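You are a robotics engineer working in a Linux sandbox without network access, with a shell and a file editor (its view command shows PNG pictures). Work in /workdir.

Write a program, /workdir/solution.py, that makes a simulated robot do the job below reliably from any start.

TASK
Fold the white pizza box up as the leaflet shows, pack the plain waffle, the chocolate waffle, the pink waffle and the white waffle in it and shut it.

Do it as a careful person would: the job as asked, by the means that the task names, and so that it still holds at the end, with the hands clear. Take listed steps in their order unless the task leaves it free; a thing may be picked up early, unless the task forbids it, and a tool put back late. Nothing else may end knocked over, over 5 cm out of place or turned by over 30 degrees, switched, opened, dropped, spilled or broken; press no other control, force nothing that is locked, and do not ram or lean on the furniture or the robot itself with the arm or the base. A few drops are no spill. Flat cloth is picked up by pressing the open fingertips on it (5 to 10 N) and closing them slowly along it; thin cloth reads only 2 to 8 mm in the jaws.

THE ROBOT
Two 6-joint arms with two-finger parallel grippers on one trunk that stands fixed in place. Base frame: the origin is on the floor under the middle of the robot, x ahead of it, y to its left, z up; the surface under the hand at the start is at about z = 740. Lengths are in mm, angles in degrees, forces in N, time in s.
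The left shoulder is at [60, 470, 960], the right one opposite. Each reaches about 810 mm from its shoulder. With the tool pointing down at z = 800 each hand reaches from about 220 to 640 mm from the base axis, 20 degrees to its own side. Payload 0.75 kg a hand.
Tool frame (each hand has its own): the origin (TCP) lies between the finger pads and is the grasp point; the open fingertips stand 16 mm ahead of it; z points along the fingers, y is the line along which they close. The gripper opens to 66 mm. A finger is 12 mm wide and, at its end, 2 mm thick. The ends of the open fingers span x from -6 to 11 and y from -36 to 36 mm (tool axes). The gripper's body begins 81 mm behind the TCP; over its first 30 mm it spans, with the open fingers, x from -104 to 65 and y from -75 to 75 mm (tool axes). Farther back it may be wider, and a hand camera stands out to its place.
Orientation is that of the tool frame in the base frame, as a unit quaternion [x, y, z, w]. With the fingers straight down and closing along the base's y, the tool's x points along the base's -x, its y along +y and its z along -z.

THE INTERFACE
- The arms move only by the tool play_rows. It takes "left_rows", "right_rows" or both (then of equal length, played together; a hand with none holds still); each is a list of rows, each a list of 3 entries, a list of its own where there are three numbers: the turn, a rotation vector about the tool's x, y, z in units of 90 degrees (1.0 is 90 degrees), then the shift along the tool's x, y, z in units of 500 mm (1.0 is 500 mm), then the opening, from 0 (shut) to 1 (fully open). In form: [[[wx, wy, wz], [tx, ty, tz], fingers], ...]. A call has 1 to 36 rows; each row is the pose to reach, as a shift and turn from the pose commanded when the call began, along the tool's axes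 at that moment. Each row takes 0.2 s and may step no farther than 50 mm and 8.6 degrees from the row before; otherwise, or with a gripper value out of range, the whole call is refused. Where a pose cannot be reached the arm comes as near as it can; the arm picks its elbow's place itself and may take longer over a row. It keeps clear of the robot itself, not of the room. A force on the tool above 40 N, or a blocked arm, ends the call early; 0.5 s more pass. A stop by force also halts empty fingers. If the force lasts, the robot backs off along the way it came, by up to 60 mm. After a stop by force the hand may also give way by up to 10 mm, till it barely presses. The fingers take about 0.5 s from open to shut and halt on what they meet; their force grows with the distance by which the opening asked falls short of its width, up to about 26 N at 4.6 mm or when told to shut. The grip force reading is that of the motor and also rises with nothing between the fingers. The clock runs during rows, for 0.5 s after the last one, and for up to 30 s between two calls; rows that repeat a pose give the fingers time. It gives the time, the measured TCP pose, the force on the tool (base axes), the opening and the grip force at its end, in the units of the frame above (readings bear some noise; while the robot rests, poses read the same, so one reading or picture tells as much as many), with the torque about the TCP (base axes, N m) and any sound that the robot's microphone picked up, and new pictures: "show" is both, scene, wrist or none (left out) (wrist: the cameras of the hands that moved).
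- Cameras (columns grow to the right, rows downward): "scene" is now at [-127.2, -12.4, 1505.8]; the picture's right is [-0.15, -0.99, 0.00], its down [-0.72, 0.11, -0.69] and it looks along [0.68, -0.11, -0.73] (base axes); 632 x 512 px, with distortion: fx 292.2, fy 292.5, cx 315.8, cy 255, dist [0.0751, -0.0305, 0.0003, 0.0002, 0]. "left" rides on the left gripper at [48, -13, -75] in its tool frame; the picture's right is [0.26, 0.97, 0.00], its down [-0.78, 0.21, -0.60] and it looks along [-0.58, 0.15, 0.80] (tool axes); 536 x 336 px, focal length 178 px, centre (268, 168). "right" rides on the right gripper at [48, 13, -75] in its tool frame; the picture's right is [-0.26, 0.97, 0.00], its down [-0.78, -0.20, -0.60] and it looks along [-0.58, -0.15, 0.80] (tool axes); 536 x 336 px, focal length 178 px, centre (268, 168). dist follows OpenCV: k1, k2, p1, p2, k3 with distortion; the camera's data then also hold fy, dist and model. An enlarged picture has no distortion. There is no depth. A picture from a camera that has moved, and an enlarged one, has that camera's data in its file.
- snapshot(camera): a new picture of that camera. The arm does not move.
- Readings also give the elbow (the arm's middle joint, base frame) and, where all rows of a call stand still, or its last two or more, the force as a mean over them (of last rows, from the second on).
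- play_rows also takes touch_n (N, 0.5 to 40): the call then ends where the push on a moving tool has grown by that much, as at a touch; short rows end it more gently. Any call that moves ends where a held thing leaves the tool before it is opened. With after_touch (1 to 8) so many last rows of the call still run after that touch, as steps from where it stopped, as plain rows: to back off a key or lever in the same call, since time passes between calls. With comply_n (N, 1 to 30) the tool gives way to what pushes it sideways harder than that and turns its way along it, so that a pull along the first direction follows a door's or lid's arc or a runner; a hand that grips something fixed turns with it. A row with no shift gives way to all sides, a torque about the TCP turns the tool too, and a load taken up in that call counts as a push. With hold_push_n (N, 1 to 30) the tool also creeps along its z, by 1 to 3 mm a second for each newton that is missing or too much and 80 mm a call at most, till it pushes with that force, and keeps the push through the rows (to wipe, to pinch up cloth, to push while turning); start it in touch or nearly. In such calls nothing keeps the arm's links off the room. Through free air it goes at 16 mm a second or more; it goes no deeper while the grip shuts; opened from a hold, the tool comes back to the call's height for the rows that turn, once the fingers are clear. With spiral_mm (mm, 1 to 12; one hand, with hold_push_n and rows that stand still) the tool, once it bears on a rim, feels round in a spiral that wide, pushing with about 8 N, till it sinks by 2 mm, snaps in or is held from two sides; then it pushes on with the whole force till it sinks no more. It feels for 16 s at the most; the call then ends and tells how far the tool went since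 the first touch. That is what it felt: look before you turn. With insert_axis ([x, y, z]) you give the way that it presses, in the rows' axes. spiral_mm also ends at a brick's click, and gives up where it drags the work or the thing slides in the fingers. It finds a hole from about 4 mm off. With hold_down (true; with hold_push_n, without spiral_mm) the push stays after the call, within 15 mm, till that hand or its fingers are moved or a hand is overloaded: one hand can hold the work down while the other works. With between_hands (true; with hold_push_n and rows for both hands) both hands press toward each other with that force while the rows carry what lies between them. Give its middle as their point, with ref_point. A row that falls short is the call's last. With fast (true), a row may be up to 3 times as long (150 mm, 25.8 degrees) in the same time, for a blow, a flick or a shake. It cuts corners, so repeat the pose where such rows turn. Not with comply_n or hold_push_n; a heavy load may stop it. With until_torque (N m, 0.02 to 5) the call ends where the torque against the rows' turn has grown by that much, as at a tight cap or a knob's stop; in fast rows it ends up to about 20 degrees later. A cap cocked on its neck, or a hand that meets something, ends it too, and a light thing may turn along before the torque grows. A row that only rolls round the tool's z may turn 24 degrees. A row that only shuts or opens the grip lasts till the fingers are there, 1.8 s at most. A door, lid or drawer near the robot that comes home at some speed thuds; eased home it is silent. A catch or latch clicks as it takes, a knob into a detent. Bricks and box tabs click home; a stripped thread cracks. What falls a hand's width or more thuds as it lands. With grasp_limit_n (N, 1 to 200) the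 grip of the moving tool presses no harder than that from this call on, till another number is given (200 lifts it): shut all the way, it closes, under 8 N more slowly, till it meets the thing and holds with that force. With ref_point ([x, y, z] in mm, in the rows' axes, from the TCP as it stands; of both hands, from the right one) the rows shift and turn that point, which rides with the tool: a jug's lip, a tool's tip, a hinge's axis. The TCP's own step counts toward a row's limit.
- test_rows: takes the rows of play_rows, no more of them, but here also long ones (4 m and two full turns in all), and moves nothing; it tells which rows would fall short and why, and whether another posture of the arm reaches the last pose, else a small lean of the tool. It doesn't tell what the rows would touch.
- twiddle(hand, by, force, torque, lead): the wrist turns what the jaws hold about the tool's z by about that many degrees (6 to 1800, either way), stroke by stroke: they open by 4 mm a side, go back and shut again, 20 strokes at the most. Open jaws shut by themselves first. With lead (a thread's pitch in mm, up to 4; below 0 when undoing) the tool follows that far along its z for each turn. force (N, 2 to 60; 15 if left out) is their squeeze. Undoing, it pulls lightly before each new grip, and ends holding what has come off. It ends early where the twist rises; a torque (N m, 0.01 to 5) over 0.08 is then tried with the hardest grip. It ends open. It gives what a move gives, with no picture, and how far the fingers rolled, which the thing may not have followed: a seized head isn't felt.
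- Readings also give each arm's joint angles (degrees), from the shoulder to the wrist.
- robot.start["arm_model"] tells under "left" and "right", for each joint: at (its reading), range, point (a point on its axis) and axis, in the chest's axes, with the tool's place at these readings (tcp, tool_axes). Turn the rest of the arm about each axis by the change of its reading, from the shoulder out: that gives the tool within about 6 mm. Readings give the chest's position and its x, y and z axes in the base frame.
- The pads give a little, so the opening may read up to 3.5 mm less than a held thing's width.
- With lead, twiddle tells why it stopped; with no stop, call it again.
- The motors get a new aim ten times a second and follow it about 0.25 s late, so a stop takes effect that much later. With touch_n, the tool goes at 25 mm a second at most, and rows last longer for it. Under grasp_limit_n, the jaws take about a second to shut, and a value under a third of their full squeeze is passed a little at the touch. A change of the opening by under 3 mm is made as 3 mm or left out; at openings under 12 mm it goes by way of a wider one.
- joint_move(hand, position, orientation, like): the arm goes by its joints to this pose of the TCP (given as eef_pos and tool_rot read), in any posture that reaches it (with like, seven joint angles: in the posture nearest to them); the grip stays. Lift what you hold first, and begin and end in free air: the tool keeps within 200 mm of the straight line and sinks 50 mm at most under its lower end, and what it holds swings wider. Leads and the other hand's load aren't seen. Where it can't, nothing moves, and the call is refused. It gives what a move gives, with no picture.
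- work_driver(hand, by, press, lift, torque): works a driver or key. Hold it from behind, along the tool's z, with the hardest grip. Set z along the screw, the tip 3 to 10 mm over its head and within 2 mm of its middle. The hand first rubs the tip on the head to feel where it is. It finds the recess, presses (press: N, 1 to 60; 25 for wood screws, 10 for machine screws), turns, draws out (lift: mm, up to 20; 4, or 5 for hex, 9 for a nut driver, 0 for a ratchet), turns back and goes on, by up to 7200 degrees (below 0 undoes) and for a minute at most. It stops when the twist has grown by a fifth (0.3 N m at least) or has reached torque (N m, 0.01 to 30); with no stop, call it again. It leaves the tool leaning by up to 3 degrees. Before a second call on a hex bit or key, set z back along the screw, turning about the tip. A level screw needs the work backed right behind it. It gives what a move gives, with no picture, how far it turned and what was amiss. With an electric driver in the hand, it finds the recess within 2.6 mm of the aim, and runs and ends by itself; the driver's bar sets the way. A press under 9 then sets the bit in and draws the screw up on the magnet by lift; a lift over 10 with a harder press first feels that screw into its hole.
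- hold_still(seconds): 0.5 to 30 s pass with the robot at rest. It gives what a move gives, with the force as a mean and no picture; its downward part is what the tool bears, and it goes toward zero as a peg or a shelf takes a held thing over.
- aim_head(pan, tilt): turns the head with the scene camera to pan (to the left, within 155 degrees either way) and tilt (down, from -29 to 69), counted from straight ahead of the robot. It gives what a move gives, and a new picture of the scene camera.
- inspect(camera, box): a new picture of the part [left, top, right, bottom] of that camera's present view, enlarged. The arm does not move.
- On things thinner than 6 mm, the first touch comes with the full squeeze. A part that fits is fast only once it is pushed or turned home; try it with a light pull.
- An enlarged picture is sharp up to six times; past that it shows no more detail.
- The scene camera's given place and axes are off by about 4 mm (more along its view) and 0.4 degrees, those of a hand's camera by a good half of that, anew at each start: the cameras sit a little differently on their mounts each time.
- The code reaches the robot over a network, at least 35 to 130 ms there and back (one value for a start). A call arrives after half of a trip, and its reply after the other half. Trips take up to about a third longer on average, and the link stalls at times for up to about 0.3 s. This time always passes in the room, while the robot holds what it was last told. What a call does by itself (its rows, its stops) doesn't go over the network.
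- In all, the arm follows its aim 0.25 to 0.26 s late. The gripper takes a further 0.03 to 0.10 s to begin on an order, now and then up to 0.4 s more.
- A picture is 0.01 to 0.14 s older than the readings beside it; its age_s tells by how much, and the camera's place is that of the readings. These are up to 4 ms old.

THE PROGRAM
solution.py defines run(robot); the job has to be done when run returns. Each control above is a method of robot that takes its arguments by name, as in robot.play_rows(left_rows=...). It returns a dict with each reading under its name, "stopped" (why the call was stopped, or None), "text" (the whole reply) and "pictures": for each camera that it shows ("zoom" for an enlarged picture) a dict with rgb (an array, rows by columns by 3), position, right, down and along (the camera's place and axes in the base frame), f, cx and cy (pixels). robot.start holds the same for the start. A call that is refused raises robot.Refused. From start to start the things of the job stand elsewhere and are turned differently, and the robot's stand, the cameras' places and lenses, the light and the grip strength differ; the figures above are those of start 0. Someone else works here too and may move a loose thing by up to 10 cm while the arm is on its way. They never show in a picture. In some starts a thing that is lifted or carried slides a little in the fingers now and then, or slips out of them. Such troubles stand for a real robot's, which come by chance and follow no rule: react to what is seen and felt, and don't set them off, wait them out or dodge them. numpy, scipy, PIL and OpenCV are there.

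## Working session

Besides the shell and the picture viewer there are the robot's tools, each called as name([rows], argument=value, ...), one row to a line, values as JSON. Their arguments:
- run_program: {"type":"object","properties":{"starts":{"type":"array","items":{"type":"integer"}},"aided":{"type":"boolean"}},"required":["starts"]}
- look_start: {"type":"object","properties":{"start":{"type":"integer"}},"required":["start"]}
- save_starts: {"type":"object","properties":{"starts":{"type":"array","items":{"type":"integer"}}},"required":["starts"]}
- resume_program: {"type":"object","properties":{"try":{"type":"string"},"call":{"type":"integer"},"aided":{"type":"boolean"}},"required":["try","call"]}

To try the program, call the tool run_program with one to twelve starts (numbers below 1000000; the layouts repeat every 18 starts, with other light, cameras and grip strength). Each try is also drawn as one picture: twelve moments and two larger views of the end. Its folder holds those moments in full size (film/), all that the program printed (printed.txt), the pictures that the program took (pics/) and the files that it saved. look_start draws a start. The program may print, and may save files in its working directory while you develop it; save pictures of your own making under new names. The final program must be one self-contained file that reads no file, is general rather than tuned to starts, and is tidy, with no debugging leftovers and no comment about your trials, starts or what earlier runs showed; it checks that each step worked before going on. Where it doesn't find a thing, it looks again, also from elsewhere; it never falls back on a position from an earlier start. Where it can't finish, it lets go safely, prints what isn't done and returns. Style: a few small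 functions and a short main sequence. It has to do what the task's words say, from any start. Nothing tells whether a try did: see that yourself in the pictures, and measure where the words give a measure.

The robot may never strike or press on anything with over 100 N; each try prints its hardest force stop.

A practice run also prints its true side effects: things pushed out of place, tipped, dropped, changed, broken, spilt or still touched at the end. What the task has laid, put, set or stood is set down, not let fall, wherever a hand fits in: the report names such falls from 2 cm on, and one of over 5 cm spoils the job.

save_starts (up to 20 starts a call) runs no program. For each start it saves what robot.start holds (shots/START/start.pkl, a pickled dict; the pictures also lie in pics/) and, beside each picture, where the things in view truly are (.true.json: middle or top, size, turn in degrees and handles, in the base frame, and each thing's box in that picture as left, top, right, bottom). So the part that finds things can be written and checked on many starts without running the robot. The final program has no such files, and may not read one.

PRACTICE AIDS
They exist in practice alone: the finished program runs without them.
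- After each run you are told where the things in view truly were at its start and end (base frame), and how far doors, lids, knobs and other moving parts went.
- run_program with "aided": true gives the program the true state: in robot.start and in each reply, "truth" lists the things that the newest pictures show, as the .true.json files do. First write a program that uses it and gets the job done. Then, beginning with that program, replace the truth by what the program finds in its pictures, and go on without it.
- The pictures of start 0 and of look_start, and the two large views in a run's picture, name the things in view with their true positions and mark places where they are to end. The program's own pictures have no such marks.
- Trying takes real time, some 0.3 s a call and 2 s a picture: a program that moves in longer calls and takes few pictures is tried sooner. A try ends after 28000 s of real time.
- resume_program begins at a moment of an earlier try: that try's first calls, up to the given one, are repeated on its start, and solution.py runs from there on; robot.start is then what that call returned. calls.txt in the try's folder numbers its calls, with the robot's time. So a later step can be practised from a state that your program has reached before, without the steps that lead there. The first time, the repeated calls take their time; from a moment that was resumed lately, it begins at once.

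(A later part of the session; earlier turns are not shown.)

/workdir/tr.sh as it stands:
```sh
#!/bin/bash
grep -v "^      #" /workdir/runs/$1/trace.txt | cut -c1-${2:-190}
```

run_program(starts=[16,7,0,13,3,1,2,4], aided=true)

```text
start 16: the program ran to its end; ended at 1019 s after 551 calls; force stops 1, the hardest at 40 N; side effects: none; picture: runs/055_start16/film.png
truly, at the start (base frame, mm): white pizza box middle [408.0, 100.0, 741.0], turned 178.0 degrees; plain waffle middle [346.0, -306.0, 760.0], turned -92.0 degrees; white pizza box inside top [408.0, 98.0, 743.0], turned 178.0 degrees; chocolate waffle middle [430.0, -314.0, 760.0], turned -99.0 degrees; pink waffle middle [513.0, -322.0, 760.0], turned -93.0 degrees; white waffle middle [597.0, -330.0, 760.0], turned -97.0 degrees; power valve middle [350.0, -453.0, 792.0], turned -90.0 degrees; power valve middle [415.0, -453.0, 792.0], turned -90.0 degrees; power valve middle [480.0, -453.0, 792.0], turned -90.0 degrees; waffle board middle [472.0, -318.0, 745.0], turned -95.0 degrees; rectifier valve middle [415.0, -518.0, 792.0], turned -90.0 degrees; small valve middle [260.0, -445.0, 778.0], turned -90.0 degrees; white pizza box back wall middle [404.0, -4.0, 741.0], turned to -0.0 degrees (shut 90.0, open 0.0); white pizza box right back ear middle [273.0, 2.0, 741.0], turned to 0.0 degrees (shut 90.0, open 0.0); white pizza box right side middle [277.0, 105.0, 741.0], turned to 0.0 degrees (shut 90.0, open 0.0); small valve middle [350.0, -518.0, 778.0], turned -90.0 degrees
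truly, at the end (base frame, mm): white pizza box middle [413.0, 118.0, 742.0], turned -180.0 degrees; plain waffle middle [346.0, -306.0, 760.0], turned -92.0 degrees; white pizza box inside top [413.0, 116.0, 743.0], turned -180.0 degrees; chocolate waffle middle [430.0, -314.0, 760.0], turned -99.0 degrees; pink waffle middle [513.0, -322.0, 760.0], turned -93.0 degrees; white waffle middle [597.0, -330.0, 760.0], turned -97.0 degrees; power valve middle [350.0, -453.0, 792.0], turned -90.0 degrees; small valve middle [260.0, -445.0, 778.0], turned -90.0 degrees; wheel unit middle [282.0, 436.0, 769.0], turned -90.0 degrees; small valve middle [260.0, -495.0, 778.0], turned -90.0 degrees; power valve middle [415.0, -453.0, 792.0], turned -90.0 degrees; ball castor middle [282.0, 368.0, 753.0], turned -90.0 degrees; small valve middle [350.0, -518.0, 778.0], turned -90.0 degrees; wheel unit middle [282.0, 506.0, 769.0], turned -90.0 degrees; small valve middle [260.0, -545.0, 778.0], turned -90.0 degrees; rectifier valve middle [415.0, -518.0, 792.0], turned -90.0 degrees
truly, parts that move: white pizza box back wall turns from 90 (shut) to 0 (open) degrees: -0 at the start, -0.4 to 0.3 on the way, -0 at the end; white pizza box right back ear turns from 90 (shut) to 0 (open) degrees: 0 at the start, -43.7 to 161.6 on the way, 88.7 at the end; white pizza box right side turns from 90 (shut) to 0 (open) degrees: 0 at the start, 0 to 150.4 on the way, 90.1 at the end; white pizza box right lid wing turns from 90 (shut) to 0 (open) degrees: 0 at the start, 0 to 0.3 on the way, 0.3 at the end; white pizza box lid turns from 90 (shut) to 0 (open) degrees: 0 at the start, -0.1 to 0.1 on the way, 0 at the end; white pizza box lid flap turns from 90 (shut) to 0 (open) degrees: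 0 at the start, 0 to 0 on the way, 0 at the end; white pizza box left lid wing turns from 90 (shut) to 0 (open) degrees: 0 at the start, 0 to 0.2 on the way, 0.2 at the end; white pizza box left back ear turns from 90 (shut) to 0 (open) degrees: 0 at the start, -27.9 to 153.4 on the way, 84.3 at the end
Stopped: could not lock the front wall. Not done: folding the tray, folding the lid, packing the waffles, shutting the box.
END t=1019 calls=551 retries=['get the right side off the table x2', 'get the left side off the table x5', 'get the liner off the table x2', 'lock the front wall x5']

start 7: the program ran to its end; ended at 403 s after 213 calls; force stops 0; side effects: none; picture: runs/055_start7/film.png
truly, at the start (base frame, mm): white pizza box middle [455.0, 11.0, 741.0], turned -16.0 degrees; plain waffle middle [314.0, -262.0, 760.0], turned -106.0 degrees; white pizza box inside top [455.0, 13.0, 743.0], turned -16.0 degrees; chocolate waffle middle [394.0, -289.0, 760.0], turned -113.0 degrees; pink waffle middle [473.0, -316.0, 760.0], turned -107.0 degrees; white waffle middle [553.0, -344.0, 760.0], turned -111.0 degrees; white pizza box left side middle [328.0, 48.0, 741.0], turned to 0.0 degrees (shut 90.0, open 0.0); white pizza box left front ear middle [299.0, -53.0, 741.0], turned to -0.0 degrees (shut 90.0, open 0.0); power valve middle [350.0, -453.0, 792.0], turned -90.0 degrees; power valve middle [415.0, -453.0, 792.0], turned -90.0 degrees; small valve middle [260.0, -445.0, 778.0], turned -90.0 degrees; white pizza box left back ear middle [357.0, 148.0, 741.0], turned to 0.0 degrees (shut 90.0, open 0.0); waffle board middle [433.0, -303.0, 745.0], turned -109.0 degrees; power valve middle [480.0, -453.0, 792.0], turned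 -90.0 degrees; small valve middle [260.0, -495.0, 778.0], turned -90.0 degrees; white pizza box front wall middle [426.0, -89.0, 741.0], turned to -0.0 degrees (shut 90.0, open 0.0)
truly, at the end (base frame, mm): white pizza box middle [343.0, 27.0, 742.0], turned 1.0 degrees; plain waffle middle [314.0, -262.0, 760.0], turned -106.0 degrees; white pizza box inside top [343.0, 29.0, 743.0], turned 1.0 degrees; chocolate waffle middle [394.0, -289.0, 760.0], turned -113.0 degrees; pink waffle middle [473.0, -316.0, 760.0], turned -107.0 degrees; white waffle middle [553.0, -344.0, 760.0], turned -111.0 degrees; power valve middle [350.0, -453.0, 792.0], turned -90.0 degrees; small valve middle [260.0, -445.0, 778.0], turned -90.0 degrees; power valve middle [415.0, -453.0, 792.0], turned -90.0 degrees; wheel unit middle [282.0, 436.0, 769.0], turned -90.0 degrees; small valve middle [260.0, -495.0, 778.0], turned -90.0 degrees; ball castor middle [282.0, 368.0, 753.0], turned -90.0 degrees; small valve middle [350.0, -518.0, 778.0], turned -90.0 degrees; wheel unit middle [282.0, 506.0, 769.0], turned -90.0 degrees; rectifier valve middle [415.0, -518.0, 792.0], turned -90.0 degrees; small valve middle [260.0, -545.0, 778.0], turned -90.0 degrees
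truly, parts that move: white pizza box left side turns from 90 (shut) to 0 (open) degrees: 0 at the start, 0 to 147.6 on the way, 87.4 at the end; white pizza box left front ear turns from 90 (shut) to 0 (open) degrees: -0 at the start, -31.9 to -0 on the way, -15.2 at the end; white pizza box left back ear turns from 90 (shut) to 0 (open) degrees: 0 at the start, -31.8 to 0 on the way, -15.2 at the end; white pizza box front wall turns from 90 (shut) to 0 (open) degrees: -0 at the start, -0 to 0.1 on the way, 0 at the end; white pizza box wall top turns from 90 (shut) to 0 (open) degrees: -0 at the start, -0 to -0 on the way, -0 at the end; white pizza box back wall turns from 90 (shut) to 0 (open) degrees: -0 at the start, -0.3 to -0 on the way, -0 at the end; white pizza box inner wall turns from 90 (shut) to 0 (open) degrees: -0 at the start, -0 to -0 on the way, -0 at the end; white pizza box right side turns from 90 (shut) to 0 (open) degrees: 0 at the start, 0 to 23.2 on the way, 15.3 at the end
Stopped: could not fold the right side. Not done: folding the tray, folding the lid, packing the waffles, shutting the box.
END t=402 calls=213 retries=['move the box x4', 'fold the right side x4']

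start 0: the program ran to its end; ended at 841 s after 455 calls; force stops 0; side effects: none; picture: runs/055_start0/film.png
truly, at the start (base frame, mm): white pizza box middle [429.0, 166.0, 741.0], turned -177.0 degrees; plain waffle middle [272.0, -261.0, 760.0], turned -90.0 degrees; white pizza box inside top [429.0, 165.0, 743.0], turned -177.0 degrees; chocolate waffle middle [356.0, -265.0, 760.0], turned -97.0 degrees; pink waffle middle [440.0, -269.0, 760.0], turned -91.0 degrees; white waffle middle [524.0, -273.0, 760.0], turned -95.0 degrees; power valve middle [415.0, -403.0, 792.0], turned -90.0 degrees; power valve middle [480.0, -403.0, 792.0], turned -90.0 degrees; power valve middle [350.0, -403.0, 792.0], turned -90.0 degrees; waffle board middle [398.0, -267.0, 745.0], turned -93.0 degrees; rectifier valve middle [415.0, -468.0, 792.0], turned -90.0 degrees; power valve middle [480.0, -468.0, 792.0], turned -90.0 degrees; white pizza box right back ear middle [303.0, 56.0, 741.0], turned to 0.0 degrees (shut 90.0, open 0.0); valve block middle [415.0, -435.0, 748.0], turned -90.0 degrees; white pizza box right side middle [298.0, 160.0, 741.0], turned to 0.0 degrees (shut 90.0, open 0.0); small valve middle [350.0, -468.0, 778.0], turned -90.0 degrees
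truly, at the end (base frame, mm): white pizza box middle [317.0, 313.0, 742.0], turned -179.0 degrees; plain waffle middle [272.0, -261.0, 760.0], turned -90.0 degrees; white pizza box inside top [317.0, 311.0, 743.0], turned -179.0 degrees; chocolate waffle middle [356.0, -265.0, 760.0], turned -97.0 degrees; pink waffle middle [440.0, -269.0, 760.0], turned -91.0 degrees; white waffle middle [524.0, -273.0, 760.0], turned -95.0 degrees; white pizza box inner wall middle [316.0, 397.0, 791.0], turned to 64.5 degrees (shut 90.0, open 0.0); power valve middle [350.0, -403.0, 792.0], turned -90.0 degrees; white pizza box wall top middle [316.0, 422.0, 784.0], turned to 54.2 degrees (shut 90.0, open 0.0); small valve middle [260.0, -395.0, 778.0], turned -90.0 degrees; small valve middle [260.0, -445.0, 778.0], turned -90.0 degrees; small valve middle [350.0, -468.0, 778.0], turned -90.0 degrees; white pizza box right front ear middle [238.0, 389.0, 767.0], turned to 87.9 degrees (shut 90.0, open 0.0); power valve middle [415.0, -403.0, 792.0], turned -90.0 degrees; white pizza box front wall middle [316.0, 408.0, 761.0], turned to 51.9 degrees (shut 90.0, open 0.0); small valve middle [260.0, -495.0, 778.0], turned -90.0 degrees
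truly, parts that move: white pizza box right back ear turns from 90 (shut) to 0 (open) degrees: 0 at the start, -37.3 to 158.7 on the way, 87.7 at the end; white pizza box right side turns from 90 (shut) to 0 (open) degrees: 0 at the start, 0 to 148.9 on the way, 89.4 at the end; white pizza box back wall turns from 90 (shut) to 0 (open) degrees: -0 at the start, -0.4 to 1.3 on the way, 0.6 at the end; white pizza box right lid wing turns from 90 (shut) to 0 (open) degrees: 0 at the start, 0 to 0.7 on the way, 0.7 at the end; white pizza box lid turns from 90 (shut) to 0 (open) degrees: 0 at the start, -0.7 to 0.1 on the way, -0.7 at the end; white pizza box lid flap turns from 90 (shut) to 0 (open) degrees: 0 at the start, 0 to 0.1 on the way, 0.1 at the end; white pizza box left back ear turns from 90 (shut) to 0 (open) degrees: 0 at the start, -50 to 156.6 on the way, 85.8 at the end; white pizza box front wall turns from 90 (shut) to 0 (open) degrees: -0 at the start, -0.1 to 90.5 on the way, 51.9 at the end
Stopped: the box cannot be made out. Not done: folding the tray, folding the lid, packing the waffles, shutting the box.
END t=833 calls=455 retries=['get the left side off the table x7']

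start 13: the program ran to its end; ended at 1098 s after 593 calls; force stops 2, the hardest at 49 N; side effects: none; picture: runs/055_start13/film.png
truly, at the start (base frame, mm): white pizza box middle [462.0, 124.0, 741.0], turned 141.0 degrees; plain waffle middle [616.0, -270.0, 760.0], turned 96.0 degrees; white pizza box inside top [461.0, 123.0, 743.0], turned 141.0 degrees; chocolate waffle middle [532.0, -275.0, 760.0], turned 89.0 degrees; pink waffle middle [448.0, -279.0, 760.0], turned 95.0 degrees; white waffle middle [364.0, -284.0, 760.0], turned 91.0 degrees; small valve middle [360.0, -395.0, 778.0], turned -90.0 degrees; white pizza box back wall middle [396.0, 43.0, 741.0], turned to -0.0 degrees (shut 90.0, open 0.0); power valve middle [450.0, -403.0, 792.0], turned -90.0 degrees; white pizza box lid middle [333.0, -34.0, 741.0], turned to -0.0 degrees (shut 90.0, open 0.0); white pizza box right back ear middle [294.0, 127.0, 741.0], turned to 0.0 degrees (shut 90.0, open 0.0); white pizza box right lid wing middle [237.0, 41.0, 741.0], turned to 0.0 degrees (shut 90.0, open 0.0); small valve middle [360.0, -445.0, 778.0], turned -90.0 degrees; power valve middle [515.0, -403.0, 792.0], turned -90.0 degrees; white pizza box right side middle [360.0, 207.0, 741.0], turned to 0.0 degrees (shut 90.0, open 0.0); waffle board middle [490.0, -277.0, 745.0], turned 93.0 degrees
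truly, at the end (base frame, mm): white pizza box middle [437.0, 122.0, 780.0], turned 179.0 degrees; plain waffle middle [616.0, -270.0, 760.0], turned 96.0 degrees; white pizza box inside top [437.0, 120.0, 780.0], turned 179.0 degrees; chocolate waffle middle [532.0, -275.0, 760.0], turned 89.0 degrees; pink waffle middle [448.0, -279.0, 760.0], turned 95.0 degrees; white waffle middle [364.0, -284.0, 760.0], turned 91.0 degrees; small valve middle [360.0, -395.0, 778.0], turned -90.0 degrees; small valve middle [360.0, -445.0, 778.0], turned -90.0 degrees; small valve middle [360.0, -495.0, 778.0], turned -90.0 degrees; power valve middle [450.0, -403.0, 792.0], turned -90.0 degrees; ball castor middle [382.0, 418.0, 753.0], turned -90.0 degrees; small valve block middle [360.0, -445.0, 748.0], turned -90.0 degrees; wheel unit middle [382.0, 486.0, 769.0], turned -90.0 degrees; white pizza box right front ear middle [360.0, 177.0, 839.0], turned to 89.6 degrees (shut 90.0, open 0.0); small valve middle [450.0, -468.0, 778.0], turned -90.0 degrees; wheel unit middle [382.0, 556.0, 769.0], turned -90.0 degrees
truly, parts that move: white pizza box back wall turns from 90 (shut) to 0 (open) degrees: -0 at the start, -0.9 to 90.5 on the way, 29.2 at the end; white pizza box lid turns from 90 (shut) to 0 (open) degrees: -0 at the start, -0.6 to 11 on the way, -0.1 at the end; white pizza box right back ear turns from 90 (shut) to 0 (open) degrees: 0 at the start, -38.5 to 164.9 on the way, 90.7 at the end; white pizza box right lid wing turns from 90 (shut) to 0 (open) degrees: 0 at the start, 0 to 172 on the way, 99.8 at the end; white pizza box right side turns from 90 (shut) to 0 (open) degrees: 0 at the start, 0 to 149.2 on the way, 89.8 at the end; white pizza box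 right front ear turns from 90 (shut) to 0 (open) degrees: -0 at the start, -38.6 to 157.4 on the way, 89.6 at the end; white pizza box lid flap turns from 90 (shut) to 0 (open) degrees: 0 at the start, 0 to 49 on the way, 22.8 at the end; white pizza box left lid wing turns from 90 (shut) to 0 (open) degrees: 0 at the start, 0 to 15.9 on the way, 15.9 at the end
Stopped: the box cannot be made out. Not done: folding the lid, packing the waffles, shutting the box.
END t=1091 calls=593 retries=['get the left side off the table x6', 'fold the right front ear x2', 'lock the front wall x3', 'get the left wing off the table x2']

start 3: the program ran to its end; ended at 927 s after 480 calls; force stops 0; side effects: none; picture: runs/055_start3/film.png
truly, at the start (base frame, mm): white pizza box middle [423.0, 181.0, 741.0], turned 170.0 degrees; plain waffle middle [600.0, -275.0, 760.0], turned 89.0 degrees; white pizza box inside top [423.0, 179.0, 743.0], turned 170.0 degrees; chocolate waffle middle [516.0, -270.0, 760.0], turned 82.0 degrees; pink waffle middle [432.0, -264.0, 760.0], turned 88.0 degrees; white waffle middle [348.0, -259.0, 760.0], turned 84.0 degrees; power valve middle [400.0, -403.0, 792.0], turned -90.0 degrees; power valve middle [465.0, -403.0, 792.0], turned -90.0 degrees; waffle board middle [474.0, -267.0, 745.0], turned 86.0 degrees; small valve middle [310.0, -395.0, 778.0], turned -90.0 degrees; white pizza box right back ear middle [275.0, 102.0, 741.0], turned to 0.0 degrees (shut 90.0, open 0.0); white pizza box right lid wing middle [267.0, -1.0, 741.0], turned to 0.0 degrees (shut 90.0, open 0.0); power valve middle [530.0, -403.0, 792.0], turned -90.0 degrees; white pizza box lid flap middle [370.0, -112.0, 741.0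], turned to 0.0 degrees (shut 90.0, open 0.0); white pizza box back wall middle [405.0, 78.0, 741.0], turned to -0.0 degrees (shut 90.0, open 0.0); rectifier valve middle [465.0, -468.0, 792.0], turned -90.0 degrees
truly, at the end (base frame, mm): white pizza box middle [432.0, 125.0, 780.0], turned -179.0 degrees; plain waffle middle [600.0, -275.0, 760.0], turned 89.0 degrees; white pizza box inside top [432.0, 122.0, 780.0], turned -179.0 degrees; chocolate waffle middle [516.0, -270.0, 760.0], turned 82.0 degrees; pink waffle middle [432.0, -264.0, 760.0], turned 88.0 degrees; white waffle middle [348.0, -259.0, 760.0], turned 84.0 degrees; small valve middle [310.0, -395.0, 778.0], turned -90.0 degrees; small valve middle [310.0, -445.0, 778.0], turned -90.0 degrees; power valve middle [400.0, -403.0, 792.0], turned -90.0 degrees; small valve middle [310.0, -495.0, 778.0], turned -90.0 degrees; ball castor middle [332.0, 418.0, 753.0], turned -90.0 degrees; small valve block middle [310.0, -445.0, 748.0], turned -90.0 degrees; wheel unit middle [332.0, 486.0, 769.0], turned -90.0 degrees; small valve middle [400.0, -468.0, 778.0], turned -90.0 degrees; power valve middle [465.0, -403.0, 792.0], turned -90.0 degrees; white pizza box right front ear middle [354.0, 177.0, 839.0], turned to 89.6 degrees (shut 90.0, open 0.0)
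truly, parts that move: white pizza box right back ear turns from 90 (shut) to 0 (open) degrees: 0 at the start, -48.8 to 160.4 on the way, 88.3 at the end; white pizza box right lid wing turns from 90 (shut) to 0 (open) degrees: 0 at the start, 0 to 172 on the way, 99.8 at the end; white pizza box lid flap turns from 90 (shut) to 0 (open) degrees: 0 at the start, 0 to 49.2 on the way, 23.2 at the end; white pizza box back wall turns from 90 (shut) to 0 (open) degrees: -0 at the start, -1 to 90.5 on the way, 29.2 at the end; white pizza box right front ear turns from 90 (shut) to 0 (open) degrees: -0 at the start, -48.9 to 158.1 on the way, 89.6 at the end; white pizza box inner wall turns from 90 (shut) to 0 (open) degrees: -0 at the start, -0.1 to 109.3 on the way, 93.2 at the end; white pizza box lid turns from 90 (shut) to 0 (open) degrees: 0 at the start, -0.7 to 11 on the way, -0.1 at the end; white pizza box right side turns from 90 (shut) to 0 (open) degrees: 0 at the start, 0 to 151.8 on the way, 89.8 at the end
Stopped: the box cannot be made out. Not done: folding the lid, packing the waffles, shutting the box.
END t=920 calls=480 retries=['get the left side off the table x4', 'get the left wing off the table x2']

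start 1: the program ran to its end; ended at 445 s after 273 calls; force stops 0; side effects: none; picture: runs/055_start1/film.png
truly, at the start (base frame, mm): white pizza box middle [396.0, 40.0, 741.0], turned 22.0 degrees; plain waffle middle [419.0, -281.0, 760.0], turned -82.0 degrees; white pizza box inside top [395.0, 41.0, 743.0], turned 22.0 degrees; chocolate waffle middle [503.0, -274.0, 760.0], turned -89.0 degrees; pink waffle middle [587.0, -267.0, 760.0], turned -83.0 degrees; white waffle middle [671.0, -260.0, 760.0], turned -87.0 degrees; white pizza box left side middle [273.0, -9.0, 741.0], turned to 0.0 degrees (shut 90.0, open 0.0); white pizza box left back ear middle [235.0, 88.0, 741.0], turned to 0.0 degrees (shut 90.0, open 0.0); small valve middle [310.0, -395.0, 778.0], turned -90.0 degrees; power valve middle [400.0, -403.0, 792.0], turned -90.0 degrees; white pizza box left front ear middle [312.0, -106.0, 741.0], turned to -0.0 degrees (shut 90.0, open 0.0); small valve middle [310.0, -445.0, 778.0], turned -90.0 degrees; white pizza box back wall middle [357.0, 137.0, 741.0], turned to -0.0 degrees (shut 90.0, open 0.0); power valve middle [465.0, -403.0, 792.0], turned -90.0 degrees; white pizza box front wall middle [434.0, -57.0, 741.0], turned to -0.0 degrees (shut 90.0, open 0.0); small valve middle [400.0, -468.0, 778.0], turned -90.0 degrees
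truly, at the end (base frame, mm): white pizza box middle [337.0, 19.0, 742.0], turned 5.0 degrees; plain waffle middle [419.0, -281.0, 760.0], turned -82.0 degrees; white pizza box inside top [336.0, 21.0, 743.0], turned 5.0 degrees; chocolate waffle middle [503.0, -274.0, 760.0], turned -89.0 degrees; pink waffle middle [587.0, -267.0, 760.0], turned -83.0 degrees; white waffle middle [671.0, -260.0, 760.0], turned -87.0 degrees; small valve middle [310.0, -395.0, 778.0], turned -90.0 degrees; small valve middle [310.0, -445.0, 778.0], turned -90.0 degrees; power valve middle [400.0, -403.0, 792.0], turned -90.0 degrees; small valve middle [310.0, -495.0, 778.0], turned -90.0 degrees; ball castor middle [332.0, 418.0, 753.0], turned -90.0 degrees; small valve block middle [310.0, -445.0, 748.0], turned -90.0 degrees; small valve middle [400.0, -468.0, 778.0], turned -90.0 degrees; wheel unit middle [332.0, 486.0, 769.0], turned -90.0 degrees; power valve middle [465.0, -403.0, 792.0], turned -90.0 degrees; white pizza box lid flap middle [313.0, 316.0, 742.0], turned to 0.0 degrees (shut 90.0, open 0.0)
truly, parts that move: white pizza box left side turns from 90 (shut) to 0 (open) degrees: 0 at the start, 0 to 151.4 on the way, 89.4 at the end; white pizza box left back ear turns from 90 (shut) to 0 (open) degrees: 0 at the start, -47.2 to 0 on the way, -24.4 at the end; white pizza box left front ear turns from 90 (shut) to 0 (open) degrees: -0 at the start, -47.2 to -0 on the way, -24.4 at the end; white pizza box back wall turns from 90 (shut) to 0 (open) degrees: -0 at the start, -0.1 to -0 on the way, -0.1 at the end; white pizza box front wall turns from 90 (shut) to 0 (open) degrees: -0 at the start, -0 to 1 on the way, 0.3 at the end; white pizza box lid flap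 turns from 90 (shut) to 0 (open) degrees: 0 at the start, 0 to 0 on the way, 0 at the end; white pizza box left lid wing turns from 90 (shut) to 0 (open) degrees: 0 at the start, 0 to 0 on the way, 0 at the end; white pizza box wall top turns from 90 (shut) to 0 (open) degrees: -0 at the start, -0 to 0.1 on the way, 0.1 at the end
Stopped: could not fold the right side. Not done: folding the tray, folding the lid, packing the waffles, shutting the box.
END t=444 calls=273 retries=['get the left side off the table x2', 'get the right side off the table x2', 'move the box x4', 'move the box x4', 'move the box x4', 'move the box x4', 'fold the right side x4']

start 2: the program ran to its end; ended at 587 s after 305 calls; force stops 0; side effects: none; picture: runs/055_start2/film.png
truly, at the start (base frame, mm): white pizza box middle [434.0, 112.0, 741.0], turned 168.0 degrees; plain waffle middle [590.0, -260.0, 760.0], turned 96.0 degrees; white pizza box inside top [433.0, 110.0, 743.0], turned 168.0 degrees; chocolate waffle middle [506.0, -265.0, 760.0], turned 89.0 degrees; pink waffle middle [423.0, -270.0, 760.0], turned 95.0 degrees; white waffle middle [339.0, -275.0, 760.0], turned 91.0 degrees; white pizza box right side middle [305.0, 139.0, 741.0], turned to 0.0 degrees (shut 90.0, open 0.0); white pizza box right back ear middle [283.0, 38.0, 741.0], turned to 0.0 degrees (shut 90.0, open 0.0); white pizza box back wall middle [412.0, 10.0, 741.0], turned to -0.0 degrees (shut 90.0, open 0.0); white pizza box right front ear middle [327.0, 242.0, 741.0], turned to -0.0 degrees (shut 90.0, open 0.0); white pizza box right lid wing middle [272.0, -65.0, 741.0], turned to 0.0 degrees (shut 90.0, open 0.0); white pizza box front wall middle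 [455.0, 214.0, 741.0], turned to -0.0 degrees (shut 90.0, open 0.0); white pizza box lid middle [391.0, -87.0, 741.0], turned to 0.0 degrees (shut 90.0, open 0.0); power valve middle [400.0, -403.0, 792.0], turned -90.0 degrees; small valve middle [310.0, -395.0, 778.0], turned -90.0 degrees; white pizza box wall top middle [461.0, 242.0, 741.0], turned to -0.0 degrees (shut 90.0, open 0.0)
truly, at the end (base frame, mm): white pizza box middle [367.0, 118.0, 742.0], turned -175.0 degrees; plain waffle middle [590.0, -260.0, 760.0], turned 96.0 degrees; white pizza box inside top [367.0, 116.0, 743.0], turned -175.0 degrees; chocolate waffle middle [506.0, -265.0, 760.0], turned 89.0 degrees; pink waffle middle [423.0, -270.0, 760.0], turned 95.0 degrees; white waffle middle [339.0, -275.0, 760.0], turned 91.0 degrees; small valve middle [310.0, -395.0, 778.0], turned -90.0 degrees; small valve middle [310.0, -445.0, 778.0], turned -90.0 degrees; power valve middle [400.0, -403.0, 792.0], turned -90.0 degrees; small valve middle [310.0, -495.0, 778.0], turned -90.0 degrees; small valve middle [400.0, -468.0, 778.0], turned -90.0 degrees; ball castor middle [332.0, 418.0, 753.0], turned -90.0 degrees; small valve block middle [310.0, -445.0, 748.0], turned -90.0 degrees; wheel unit middle [332.0, 486.0, 769.0], turned -90.0 degrees; power valve middle [465.0, -403.0, 792.0], turned -90.0 degrees; rectifier valve middle [465.0, -468.0, 792.0], turned -90.0 degrees
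truly, parts that move: white pizza box right side turns from 90 (shut) to 0 (open) degrees: 0 at the start, 0 to 149.7 on the way, 88.7 at the end; white pizza box right back ear turns from 90 (shut) to 0 (open) degrees: 0 at the start, -40.7 to 0 on the way, -20.4 at the end; white pizza box back wall turns from 90 (shut) to 0 (open) degrees: -0 at the start, -0.6 to 0.2 on the way, -0 at the end; white pizza box right front ear turns from 90 (shut) to 0 (open) degrees: -0 at the start, -40.7 to -0 on the way, -20.3 at the end; white pizza box right lid wing turns from 90 (shut) to 0 (open) degrees: 0 at the start, 0 to 0.9 on the way, 0.9 at the end; white pizza box front wall turns from 90 (shut) to 0 (open) degrees: -0 at the start, -0 to 0.4 on the way, 0.1 at the end; white pizza box lid turns from 90 (shut) to 0 (open) degrees: 0 at the start, -0.1 to 0.2 on the way, 0.1 at the end; white pizza box wall top turns from 90 (shut) to 0 (open) degrees: -0 at the start, -0 to -0 on the way, 0 at the end
Stopped: could not get the left side off the table. Not done: folding the tray, folding the lid, packing the waffles, shutting the box.
END t=587 calls=305 retries=['get the right side off the table x2', 'get the left side off the table x12']

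start 4: the program ran to its end; ended at 284 s after 186 calls; force stops 0; side effects: none; picture: runs/055_start4/film.png
truly, at the start (base frame, mm): white pizza box middle [395.0, 137.0, 741.0], turned 174.0 degrees; plain waffle middle [327.0, -293.0, 760.0], turned -86.0 degrees; white pizza box inside top [394.0, 135.0, 743.0], turned 174.0 degrees; chocolate waffle middle [411.0, -292.0, 760.0], turned -93.0 degrees; pink waffle middle [495.0, -290.0, 760.0], turned -87.0 degrees; white waffle middle [579.0, -289.0, 760.0], turned -91.0 degrees; white pizza box back wall middle [384.0, 33.0, 741.0], turned to -0.0 degrees (shut 90.0, open 0.0); white pizza box right back ear middle [254.0, 46.0, 741.0], turned to 0.0 degrees (shut 90.0, open 0.0); white pizza box right side middle [264.0, 150.0, 741.0], turned to 0.0 degrees (shut 90.0, open 0.0); power valve middle [400.0, -403.0, 792.0], turned -90.0 degrees; white pizza box lid flap middle [366.0, -160.0, 741.0], turned to 0.0 degrees (shut 90.0, open 0.0); small valve middle [310.0, -395.0, 778.0], turned -90.0 degrees; waffle board middle [453.0, -291.0, 745.0], turned -89.0 degrees; white pizza box lid middle [375.0, -65.0, 741.0], turned to 0.0 degrees (shut 90.0, open 0.0); power valve middle [465.0, -403.0, 792.0], turned -90.0 degrees; white pizza box right lid wing middle [254.0, -57.0, 741.0], turned to 0.0 degrees (shut 90.0, open 0.0)
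truly, at the end (base frame, mm): white pizza box middle [385.0, 149.0, 742.0], turned 175.0 degrees; plain waffle middle [327.0, -293.0, 760.0], turned -86.0 degrees; white pizza box inside top [385.0, 148.0, 743.0], turned 175.0 degrees; chocolate waffle middle [411.0, -292.0, 760.0], turned -93.0 degrees; pink waffle middle [495.0, -290.0, 760.0], turned -87.0 degrees; white waffle middle [579.0, -289.0, 760.0], turned -91.0 degrees; small valve middle [310.0, -395.0, 778.0], turned -90.0 degrees; small valve middle [310.0, -445.0, 778.0], turned -90.0 degrees; power valve middle [400.0, -403.0, 792.0], turned -90.0 degrees; small valve middle [310.0, -495.0, 778.0], turned -90.0 degrees; ball castor middle [332.0, 418.0, 753.0], turned -90.0 degrees; small valve block middle [310.0, -445.0, 748.0], turned -90.0 degrees; wheel unit middle [332.0, 486.0, 769.0], turned -90.0 degrees; small valve middle [400.0, -468.0, 778.0], turned -90.0 degrees; power valve middle [465.0, -403.0, 792.0], turned -90.0 degrees; rectifier valve middle [465.0, -468.0, 792.0], turned -90.0 degrees
truly, parts that move: white pizza box back wall turns from 90 (shut) to 0 (open) degrees: -0 at the start, -0 to -0 on the way, -0 at the end; white pizza box right back ear turns from 90 (shut) to 0 (open) degrees: 0 at the start, 0 to 0 on the way, 0 at the end; white pizza box right side turns from 90 (shut) to 0 (open) degrees: 0 at the start, 0 to 0 on the way, 0 at the end; white pizza box lid flap turns from 90 (shut) to 0 (open) degrees: 0 at the start, 0 to 0 on the way, 0 at the end; white pizza box lid turns from 90 (shut) to 0 (open) degrees: 0 at the start, 0 to 0 on the way, 0 at the end; white pizza box right lid wing turns from 90 (shut) to 0 (open) degrees: 0 at the start, 0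 to 0 on the way, 0 at the end; white pizza box right front ear turns from 90 (shut) to 0 (open) degrees: -0 at the start, -0 to -0 on the way, 0 at the end; white pizza box inner wall turns from 90 (shut) to 0 (open) degrees: -0 at the start, -0 to -0 on the way, -0 at the end
Stopped: could not get the right side off the table. Not done: folding the tray, folding the lid, packing the waffles, shutting the box.
END t=284 calls=186 retries=['get the right side off the table x12']
```

```bash
cd /workdir; for s in 4 2 1 7; do echo "=== $s"; ./tr.sh 055_start$s 170 | head -48; done
```

```text
=== 4
  LOOK #5 0.97 [404.2 133.8 174.2]  | off [ 9.2 -3.2  0.2] 
  LOOK #25 0.97 [404.2 133.8 174.2]  | off [ 9.2 -3.2  0.2] 
  LOOK #45 0.97 [404.2 133.7 174.2]  | off [ 9.2 -3.3  0.2] 
  WAFFLES [array([ 338., -294.,   92.]), array([ 422., -294.,   88.]), array([ 506., -294.,   92.]), array([ 592., -292.,   88.])]
STAGE 1_0 call 46 t=55 get the right side off the table
    cost pinch_up act 9 ['left', 55, 0, -1]
  LOOK #59 0.97 [402.2 136.  174.2]  | off [ 9.2 -3.   0.2] 
STAGE 1_1 call 59 t=89 get the right side off the table
    cost pinch_up act 17 ['left', 55, 5, 1]
   TEXT #65 ['press', 'pinch_up'] left hand out of reach, approached as far as the arm can: row 1 (row 1: the arm would meet the robot's body; short by 4.0 mm and 1.0 deg
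  TROUBLE Trouble a pose is out of reach @ act>pinch_up>press>move>play>check
   TEXT #68 ['let_go', 'let_go'] left hand out of reach, approached as far as the arm can: row 1 (row 1: the arm would meet the robot's body; short by 12.0 mm and 0.0 deg
  LOOK #72 0.97 [400.4 138.6 174.3]  | off [ 9.4 -3.4  0.3] 
STAGE 1_2 call 72 t=108 get the right side off the table
    cost pinch_up act 28 ['left', 55, 5, 1]
   TEXT #77 ['press', 'pinch_up'] left hand out of reach, approached as far as the arm can: row 3 (row 3: the arm would meet the robot's body; short by 4.0 mm and 1.0 deg
  TROUBLE Trouble a pose is out of reach @ act>pinch_up>press>move>play>check
  LOOK #84 0.97 [397.2 143.  174.4]  | off [10.2 -3.  -0.6] 
STAGE 1_3 call 84 t=127 get the right side off the table
    cost pinch_up act 46 ['left', 55, 5, 1]
   TEXT #89 ['press', 'pinch_up'] left hand out of reach, approached as far as the arm can: row 2 (row 2: the arm would meet the robot's body; short by 8.0 mm and 1.0 deg
  TROUBLE Trouble a pose is out of reach @ act>pinch_up>press>move>play>check
  LOOK #96 0.97 [396.3 144.1 174.4]  | off [ 9.3 -2.9 -0.6] 
STAGE 1_4 call 96 t=145 get the right side off the table
    cost pinch_up act 50 ['left', 55, 5, 1]
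   TEXT #100 ['press', 'pinch_up'] left hand out of reach, approached as far as the arm can: row 2 (row 2: the arm would meet the robot's body; short by 3.0 mm and 0.0 de
  TROUBLE Trouble a pose is out of reach @ act>pinch_up>press>move>play>check
  LOOK #107 0.97 [395.8 144.7 174.4]  | off [ 9.8 -3.3 -0.6] 
STAGE 1_5 call 107 t=162 get the right side off the table
    cost pinch_up act 53 ['left', 55, 5, 1]
   TEXT #112 ['press', 'pinch_up'] left hand out of reach, approached as far as the arm can: row 1 (row 1: the arm would meet the robot's body; short by 6.0 mm and 1.0 de
  TROUBLE Trouble a pose is out of reach @ act>pinch_up>press>move>play>check
  LOOK #119 0.97 [395.2 145.4 174.4]  | off [ 9.2 -2.6 -0.6] 
STAGE 1_6 call 119 t=181 get the right side off the table
    cost pinch_up act 56 ['left', 55, 5, 1]
   TEXT #123 ['press', 'pinch_up'] left hand out of reach, approached as far as the arm can: row 2 (row 2: the arm would meet the robot's body; short by 5.0 mm and 1.0 de
  TROUBLE Trouble a pose is out of reach @ act>pinch_up>press>move>play>check
  LOOK #130 0.97 [395.3 145.4 174.4]  | off [ 9.3 -2.6 -0.6] 
STAGE 1_7 call 130 t=198 get the right side off the table
    cost pinch_up act 56 ['left', 55, 5, 1]
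   TEXT #134 ['press', 'pinch_up'] left hand out of reach, approached as far as the arm can: row 1 (row 1: the arm would meet the robot's body; short by 3.0 mm and 0.0 de
  TROUBLE Trouble a pose is out of reach @ act>pinch_up>press>move>play>check
  LOOK #141 0.97 [395.3 145.4 174.4]  | off [ 9.3 -2.6 -0.6] 
STAGE 1_8 call 141 t=215 get the right side off the table
    cost pinch_up act 56 ['left', 55, 5, 1]
   TEXT #146 ['press', 'pinch_up'] left hand out of reach, approached as far as the arm can: row 2 (row 2: the arm would meet the robot's body; short by 9.0 mm and 1.0 de
  TROUBLE Trouble a pose is out of reach @ act>pinch_up>press>move>play>check
  LOOK #153 0.97 [394.8 146.2 174.4]  | off [ 9.8 -2.8 -0.6] 
=== 2
  LOOK #5 0.97 [427.5 108.7 168.2]  | off [-6.5 -3.3  0.2] 
  LOOK #25 0.97 [427.5 108.8 168.2]  | off [-6.5 -3.2  0.2] 
  LOOK #45 0.97 [427.5 108.8 168.2]  | off [-6.5 -3.2  0.2] 
  WAFFLES [array([ 590., -262.,   96.]), array([ 504., -266.,   88.]), array([ 420., -272.,   96.]), array([ 336., -276.,   92.])]
STAGE 1_0 call 46 t=54 get the right side off the table
    cost pinch_up act 0 ['left', 0, 0, -1]
  LOOK #58 0.97 [426.5 110.8 168. ] rs=11 | off [-6.5 -3.2  0. ] 
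STAGE 1_1 call 58 t=88 get the right side off the table
    cost pinch_up act 0 ['left', 0, 0, -1]
  LOOK #71 0.96 [433.1 111.1 167.5] rs=26 | off [-5.9 -2.9  0.5] 
STAGE 2_0 call 71 t=114 fold the right side
    cost sweep act 14 ['left', '.', '.']
  LOOK #95 0.94 [432.2 108.9 167.4] rs=88 rfe=-19 rbe=-21 | off [-5.8 -3.1  0.4] 
STAGE 3_0 call 95 t=166 get the left side off the table
STAGE 4_0 call 95 t=166 move the box
    cost easiest tow 0 ['left', 'right side', 0, 0, -1]
  LOOK #104 0.93 [382.8 120.4 179.9] rs=88 rfe=-18 rbe=-21 | off [-6.2 -3.6 -0.1] 
    cost pinch_up act 15 ['left', -55, 0, 1]
  LOOK #117 0.92 [371.9 118.5 182.5] rs=87 rfe=-23 rbe=-21 | off [-6.1 -3.5  0.5] 
STAGE 3_1 call 117 t=209 get the left side off the table
    cost pinch_up act 10 ['left', -30, 0, 1]
  LOOK #130 0.93 [365.5 117.3 184. ] rs=87 rfe=-23 rbe=-21 | off [-5.5 -3.7  0. ] 
STAGE 3_2 call 130 t=237 get the left side off the table
STAGE 6_0 call 130 t=237 move the box
    cost easiest tow 0 ['left', 'right side', 0, 0, -1]
  LOOK #139 0.91 [384.  118.8 179.9] rs=88 rfe=-19 rbe=-21 | off [-6.  -3.2 -0.1] 
    cost pinch_up act 16 ['left', -55, 0, 1]
  LOOK #152 0.92 [376.7 117.3 181.7] rs=87 rfe=-23 rbe=-21 | off [-5.3 -2.7 -0.3] 
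STAGE 3_3 call 152 t=279 get the left side off the table
    cost pinch_up act 12 ['left', -55, 0, 1]
  LOOK #165 0.92 [366.5 116.4 183.9] rs=87 rfe=-23 rbe=-21 | off [-5.5 -3.6 -0.1] 
STAGE 3_4 call 165 t=307 get the left side off the table
STAGE 8_0 call 165 t=307 move the box
    cost easiest tow 0 ['left', 'right side', 0, 0, -1]
  LOOK #174 0.91 [385.2 120.8 180.1] rs=88 rfe=-23 rbe=-21 | off [-5.8 -3.2  0.1] 
    cost pinch_up act 16 ['left', -55, 0, 1]
  LOOK #187 0.93 [372.6 118.2 183.1] rs=87 rfe=-18 rbe=-21 | off [-5.4 -2.8  0.1] 
STAGE 3_5 call 187 t=349 get the left side off the table
    cost pinch_up act 10 ['left', -30, 0, 1]
  LOOK #200 0.94 [359.9 114.8 186.1] rs=87 rfe=-23 rbe=-21 | off [-6.1 -3.2  0.1] 
STAGE 3_6 call 200 t=376 get the left side off the table
STAGE 10_0 call 200 t=376 move the box
    cost easiest tow 0 ['left', 'right side', 0, 0, -1]
  LOOK #209 0.93 [383.8 121.1 179.9] rs=88 rfe=-23 rbe=-21 | off [-6.2 -2.9 -0.1] 
    cost pinch_up act 16 ['left', -55, 0, 1]
  LOOK #222 0.92 [375.1 120.1 181.8] rs=87 rfe=-23 rbe=-21 | off [-5.9 -2.9 -0.2] 
STAGE 3_7 call 222 t=418 get the left side off the table
    cost pinch_up act 11 ['left', -30, 0, 1]
=== 1
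  LOOK #5 0.97 [398.2  43.9  21.4]  | off [ 2.2  3.9 -0.6] 
  LOOK #25 0.97 [398.2  44.   21.4]  | off [ 2.2  4.  -0.6] 
  LOOK #45 0.96 [398.2  44.   21.4]  | off [ 2.2  4.  -0.6] 
  WAFFLES [array([ 422., -276.,   96.]), array([ 506., -270.,   92.]), array([ 590., -262.,   96.]), array([ 674., -256.,   92.])]
STAGE 1_0 call 46 t=53 get the left side off the table
    cost pinch_up act 7 ['left', 0, 0, -1]
  LOOK #59 0.97 [405.5  49.9  22. ] ls=10 | off [2.5 3.9 0. ] 
STAGE 1_1 call 59 t=88 get the left side off the table
    cost pinch_up act 5 ['left', 0, 5, -1]
  LOOK #72 0.96 [412.1  51.8  21.3] ls=24 | off [3.1 3.8 0.3] 
STAGE 2_0 call 72 t=115 fold the left side
    cost sweep act 13 ['right', '.', '.']
  LOOK #95 0.89 [412.6  51.8  21.2] ls=88 lfe=-24 lbe=-26 | off [2.6 3.8 0.2] 
STAGE 3_0 call 95 t=167 get the right side off the table
STAGE 4_0 call 95 t=167 move the box
    cost easiest tow 0 ['left', 'left side', 0, 0, -1]
  LOOK #104 0.94 [356.4  21.4   0.5] ls=88 lfe=-23 lbe=-25 | off [ 2.4  4.4 -0.5] 
    cost pinch_up act 33 ['left', -55, -10, 1]
  LOOK #117 0.93 [350.5  23.8   1.4] ls=88 lfe=-23 lbe=-25 | off [ 3.5  4.8 -0.6] 
STAGE 3_1 call 117 t=211 get the right side off the table
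    cost pinch_up act 29 ['left', -55, -10, 1]
  LOOK #130 0.95 [339.3  23.7   4.3] rs=19 ls=88 lfe=-23 lbe=-24 | off [ 2.3  4.7 -0.7] 
STAGE 4_0 call 130 t=239 fold the right side
STAGE 5_0 call 130 t=239 move the box
    cost easiest tow 3 ['left', 'left side', 0, 0, -1]
   TEXT #132 ['come_down', 'tow'] left hand out of reach, approached as far as the arm can: row 11 (row 11: the arm would meet the robot's body; short by 13.0 mm and 0.0 
  TROUBLE Trouble a pose is out of reach @ tow>come_down>move>play>check
  LOOK #138 0.94 [339.3  23.6   4.3] rs=19 ls=88 lfe=-23 lbe=-31 | off [ 2.3  4.6 -0.7] 
STAGE 5_1 call 138 t=251 move the box
    cost easiest tow 3 ['left', 'left side', 0, 0, -1]
   TEXT #140 ['come_down', 'tow'] left hand out of reach, approached as far as the arm can: row 10 (row 10: the arm would meet the robot's body; short by 5.0 mm and 0.0 d
  TROUBLE Trouble a pose is out of reach @ tow>come_down>move>play>check
  LOOK #146 0.95 [339.3  23.6   4.3] rs=19 ls=88 lfe=-23 lbe=-31 | off [ 2.3  4.6 -0.7] 
STAGE 5_2 call 146 t=263 move the box
    cost easiest tow 3 ['left', 'left side', 0, 0, -1]
   TEXT #148 ['come_down', 'tow'] left hand out of reach, approached as far as the arm can: row 10 (row 10: the arm would meet the robot's body; short by 8.0 mm and 0.0 d
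  TROUBLE Trouble a pose is out of reach @ tow>come_down>move>play>check
  LOOK #154 0.94 [339.3  23.6   4.3] rs=19 ls=88 lfe=-23 lbe=-31 | off [ 2.3  4.6 -0.7] 
STAGE 5_3 call 154 t=275 move the box
    cost easiest tow 3 ['left', 'left side', 0, 0, -1]
   TEXT #156 ['come_down', 'tow'] left hand out of reach, approached as far as the arm can: row 10 (row 10: the arm would meet the robot's body; short by 7.0 mm and 0.0 d
  TROUBLE Trouble a pose is out of reach @ tow>come_down>move>play>check
  LOOK #162 0.95 [339.3  23.6   4.3] rs=19 ls=88 lfe=-23 lbe=-30 | off [ 2.3  4.6 -0.7] 
  TROUBLE Trouble could not move the box @ act>bring>achieve>achieve
  LOOK #163 0.94 [339.3  23.6   4.3] rs=19 ls=88 lfe=-23 lbe=-31 | off [ 2.3  4.6 -0.7] 
STAGE 4_1 call 163 t=288 fold the right side
STAGE 6_0 call 163 t=288 move the box
    cost easiest tow 3 ['left', 'left side', 0, 0, -1]
=== 7
  LOOK #5 0.95 [452.1   2.3 343.6]  | off [-2.9 -8.7 -0.4] 
  LOOK #25 0.95 [452.    2.2 343.6]  | off [-3.  -8.8 -0.4] 
  LOOK #45 0.95 [452.    2.1 343.6]  | off [-3.  -8.9 -0.4] 
  WAFFLES [array([ 312., -270.,   72.]), array([ 392., -298.,   68.]), array([ 472., -326.,   72.]), array([ 552., -354.,   68.])]
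STAGE 1_0 call 46 t=55 get the left side off the table
    cost pinch_up act 26 ['right', -30, -20, 1]
  LOOK #59 0.95 [451.6   1.8 344.2] ls=15 | off [-3.4 -9.2  0.2] 
STAGE 2_0 call 59 t=89 fold the left side
    cost sweep act 14 ['left', '.', '.']
  LOOK #83 0.95 [451.4   0.7 344.2] ls=87 lfe=-16 lbe=-15 | off [-2.6 -9.3  0.2] 
STAGE 3_0 call 83 t=140 get the right side off the table
STAGE 4_0 call 83 t=140 move the box
    cost easiest tow 0 ['left', 'left side', 0, 0, -1]
  LOOK #92 0.92 [354.5  19.9 359.8] ls=87 lfe=-15 lbe=-18 | off [-2.5 -9.1 -0.2] 
    cost pinch_up act 30 ['left', -55, -10, 1]
  LOOK #105 0.94 [342.1  21.9 361.1] rs=13 ls=86 lfe=-15 lbe=-17 | off [-2.9 -9.1  0.1] 
STAGE 4_0 call 105 t=188 fold the right side
    cost sweep act 19 ['left', '.', '.']
  LOOK #128 0.94 [342.   21.9 361.1] rs=13 ls=86 lfe=-15 lbe=-18 | off [-3.  -9.1  0.1] 
STAGE 4_1 call 128 t=241 fold the right side
    cost sweep act 19 ['left', '.', '.']
  LOOK #152 0.94 [341.5  21.4 361.2] rs=13 ls=87 lfe=-15 lbe=-17 | off [-3.5 -8.6  0.2] 
STAGE 4_2 call 152 t=295 fold the right side
    cost sweep act 19 ['left', '.', '.']
  LOOK #176 0.96 [339.8  18.4 361.2] rs=15 ls=87 lfe=-15 lbe=-18 | off [-3.2 -8.6  0.2] 
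STAGE 4_3 call 176 t=350 fold the right side
STAGE 8_0 call 176 t=350 move the box
    cost easiest tow 3 ['left', 'left side', 0, 0, -1]
   STOP #178 ['come_down', 'tow'] stopped in row 11 (left hand): the arm was blocked (arm near the robot's body); the commanded pose is now the 
  TROUBLE Trouble stopped in row 11 (left hand): the arm was blocked (arm near the robot's body); the commanded pose is now the measured o @ tow>come_down>move>play>check
  LOOK #185 0.95 [340.   18.4 361.2] rs=15 ls=87 lfe=-15 lbe=-18 | off [-3.  -8.6  0.2] 
STAGE 8_1 call 185 t=363 move the box
    cost easiest tow 3 ['left', 'left side', 0, 0, -1]
   TEXT #187 ['come_down', 'tow'] left hand out of reach, approached as far as the arm can: row 10 (row 10: the arm would meet the robot's body; short by 6.0 mm and 0.0 d
  TROUBLE Trouble a pose is out of reach @ tow>come_down>move>play>check
  LOOK #194 0.95 [340.   18.5 361.2] rs=15 ls=87 lfe=-15 lbe=-18 | off [-3.  -8.5  0.2] 
STAGE 8_2 call 194 t=376 move the box
    cost easiest tow 3 ['left', 'left side', 0, 0, -1]
   TEXT #196 ['come_down', 'tow'] left hand out of reach, approached as far as the arm can: row 11 (row 11: the arm would meet the robot's body; short by 14.0 mm and 0.0 
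  TROUBLE Trouble a pose is out of reach @ tow>come_down>move>play>check
  LOOK #203 0.95 [340.   18.5 361.2] rs=15 ls=87 lfe=-15 lbe=-18 | off [-3.  -8.5  0.2] 
STAGE 8_3 call 203 t=389 move the box
    cost easiest tow 3 ['left', 'left side', 0, 0, -1]
   TEXT #205 ['come_down', 'tow'] left hand out of reach, approached as far as the arm can: row 11 (row 11: the arm would meet the robot's body; short by 15.0 mm and 0.0 
  TROUBLE Trouble a pose is out of reach @ tow>come_down>move>play>check
  LOOK #212 0.95 [340.   18.5 361.2] rs=15 ls=87 lfe=-15 lbe=-18 | off [-3.  -8.5  0.2] 
  TROUBLE Trouble could not move the box @ act>bring>achieve>achieve
  LOOK #213 0.94 [340.   18.5 361.2] rs=15 ls=87 lfe=-15 lbe=-17 | off [-3.  -8.5  0.2] 
```

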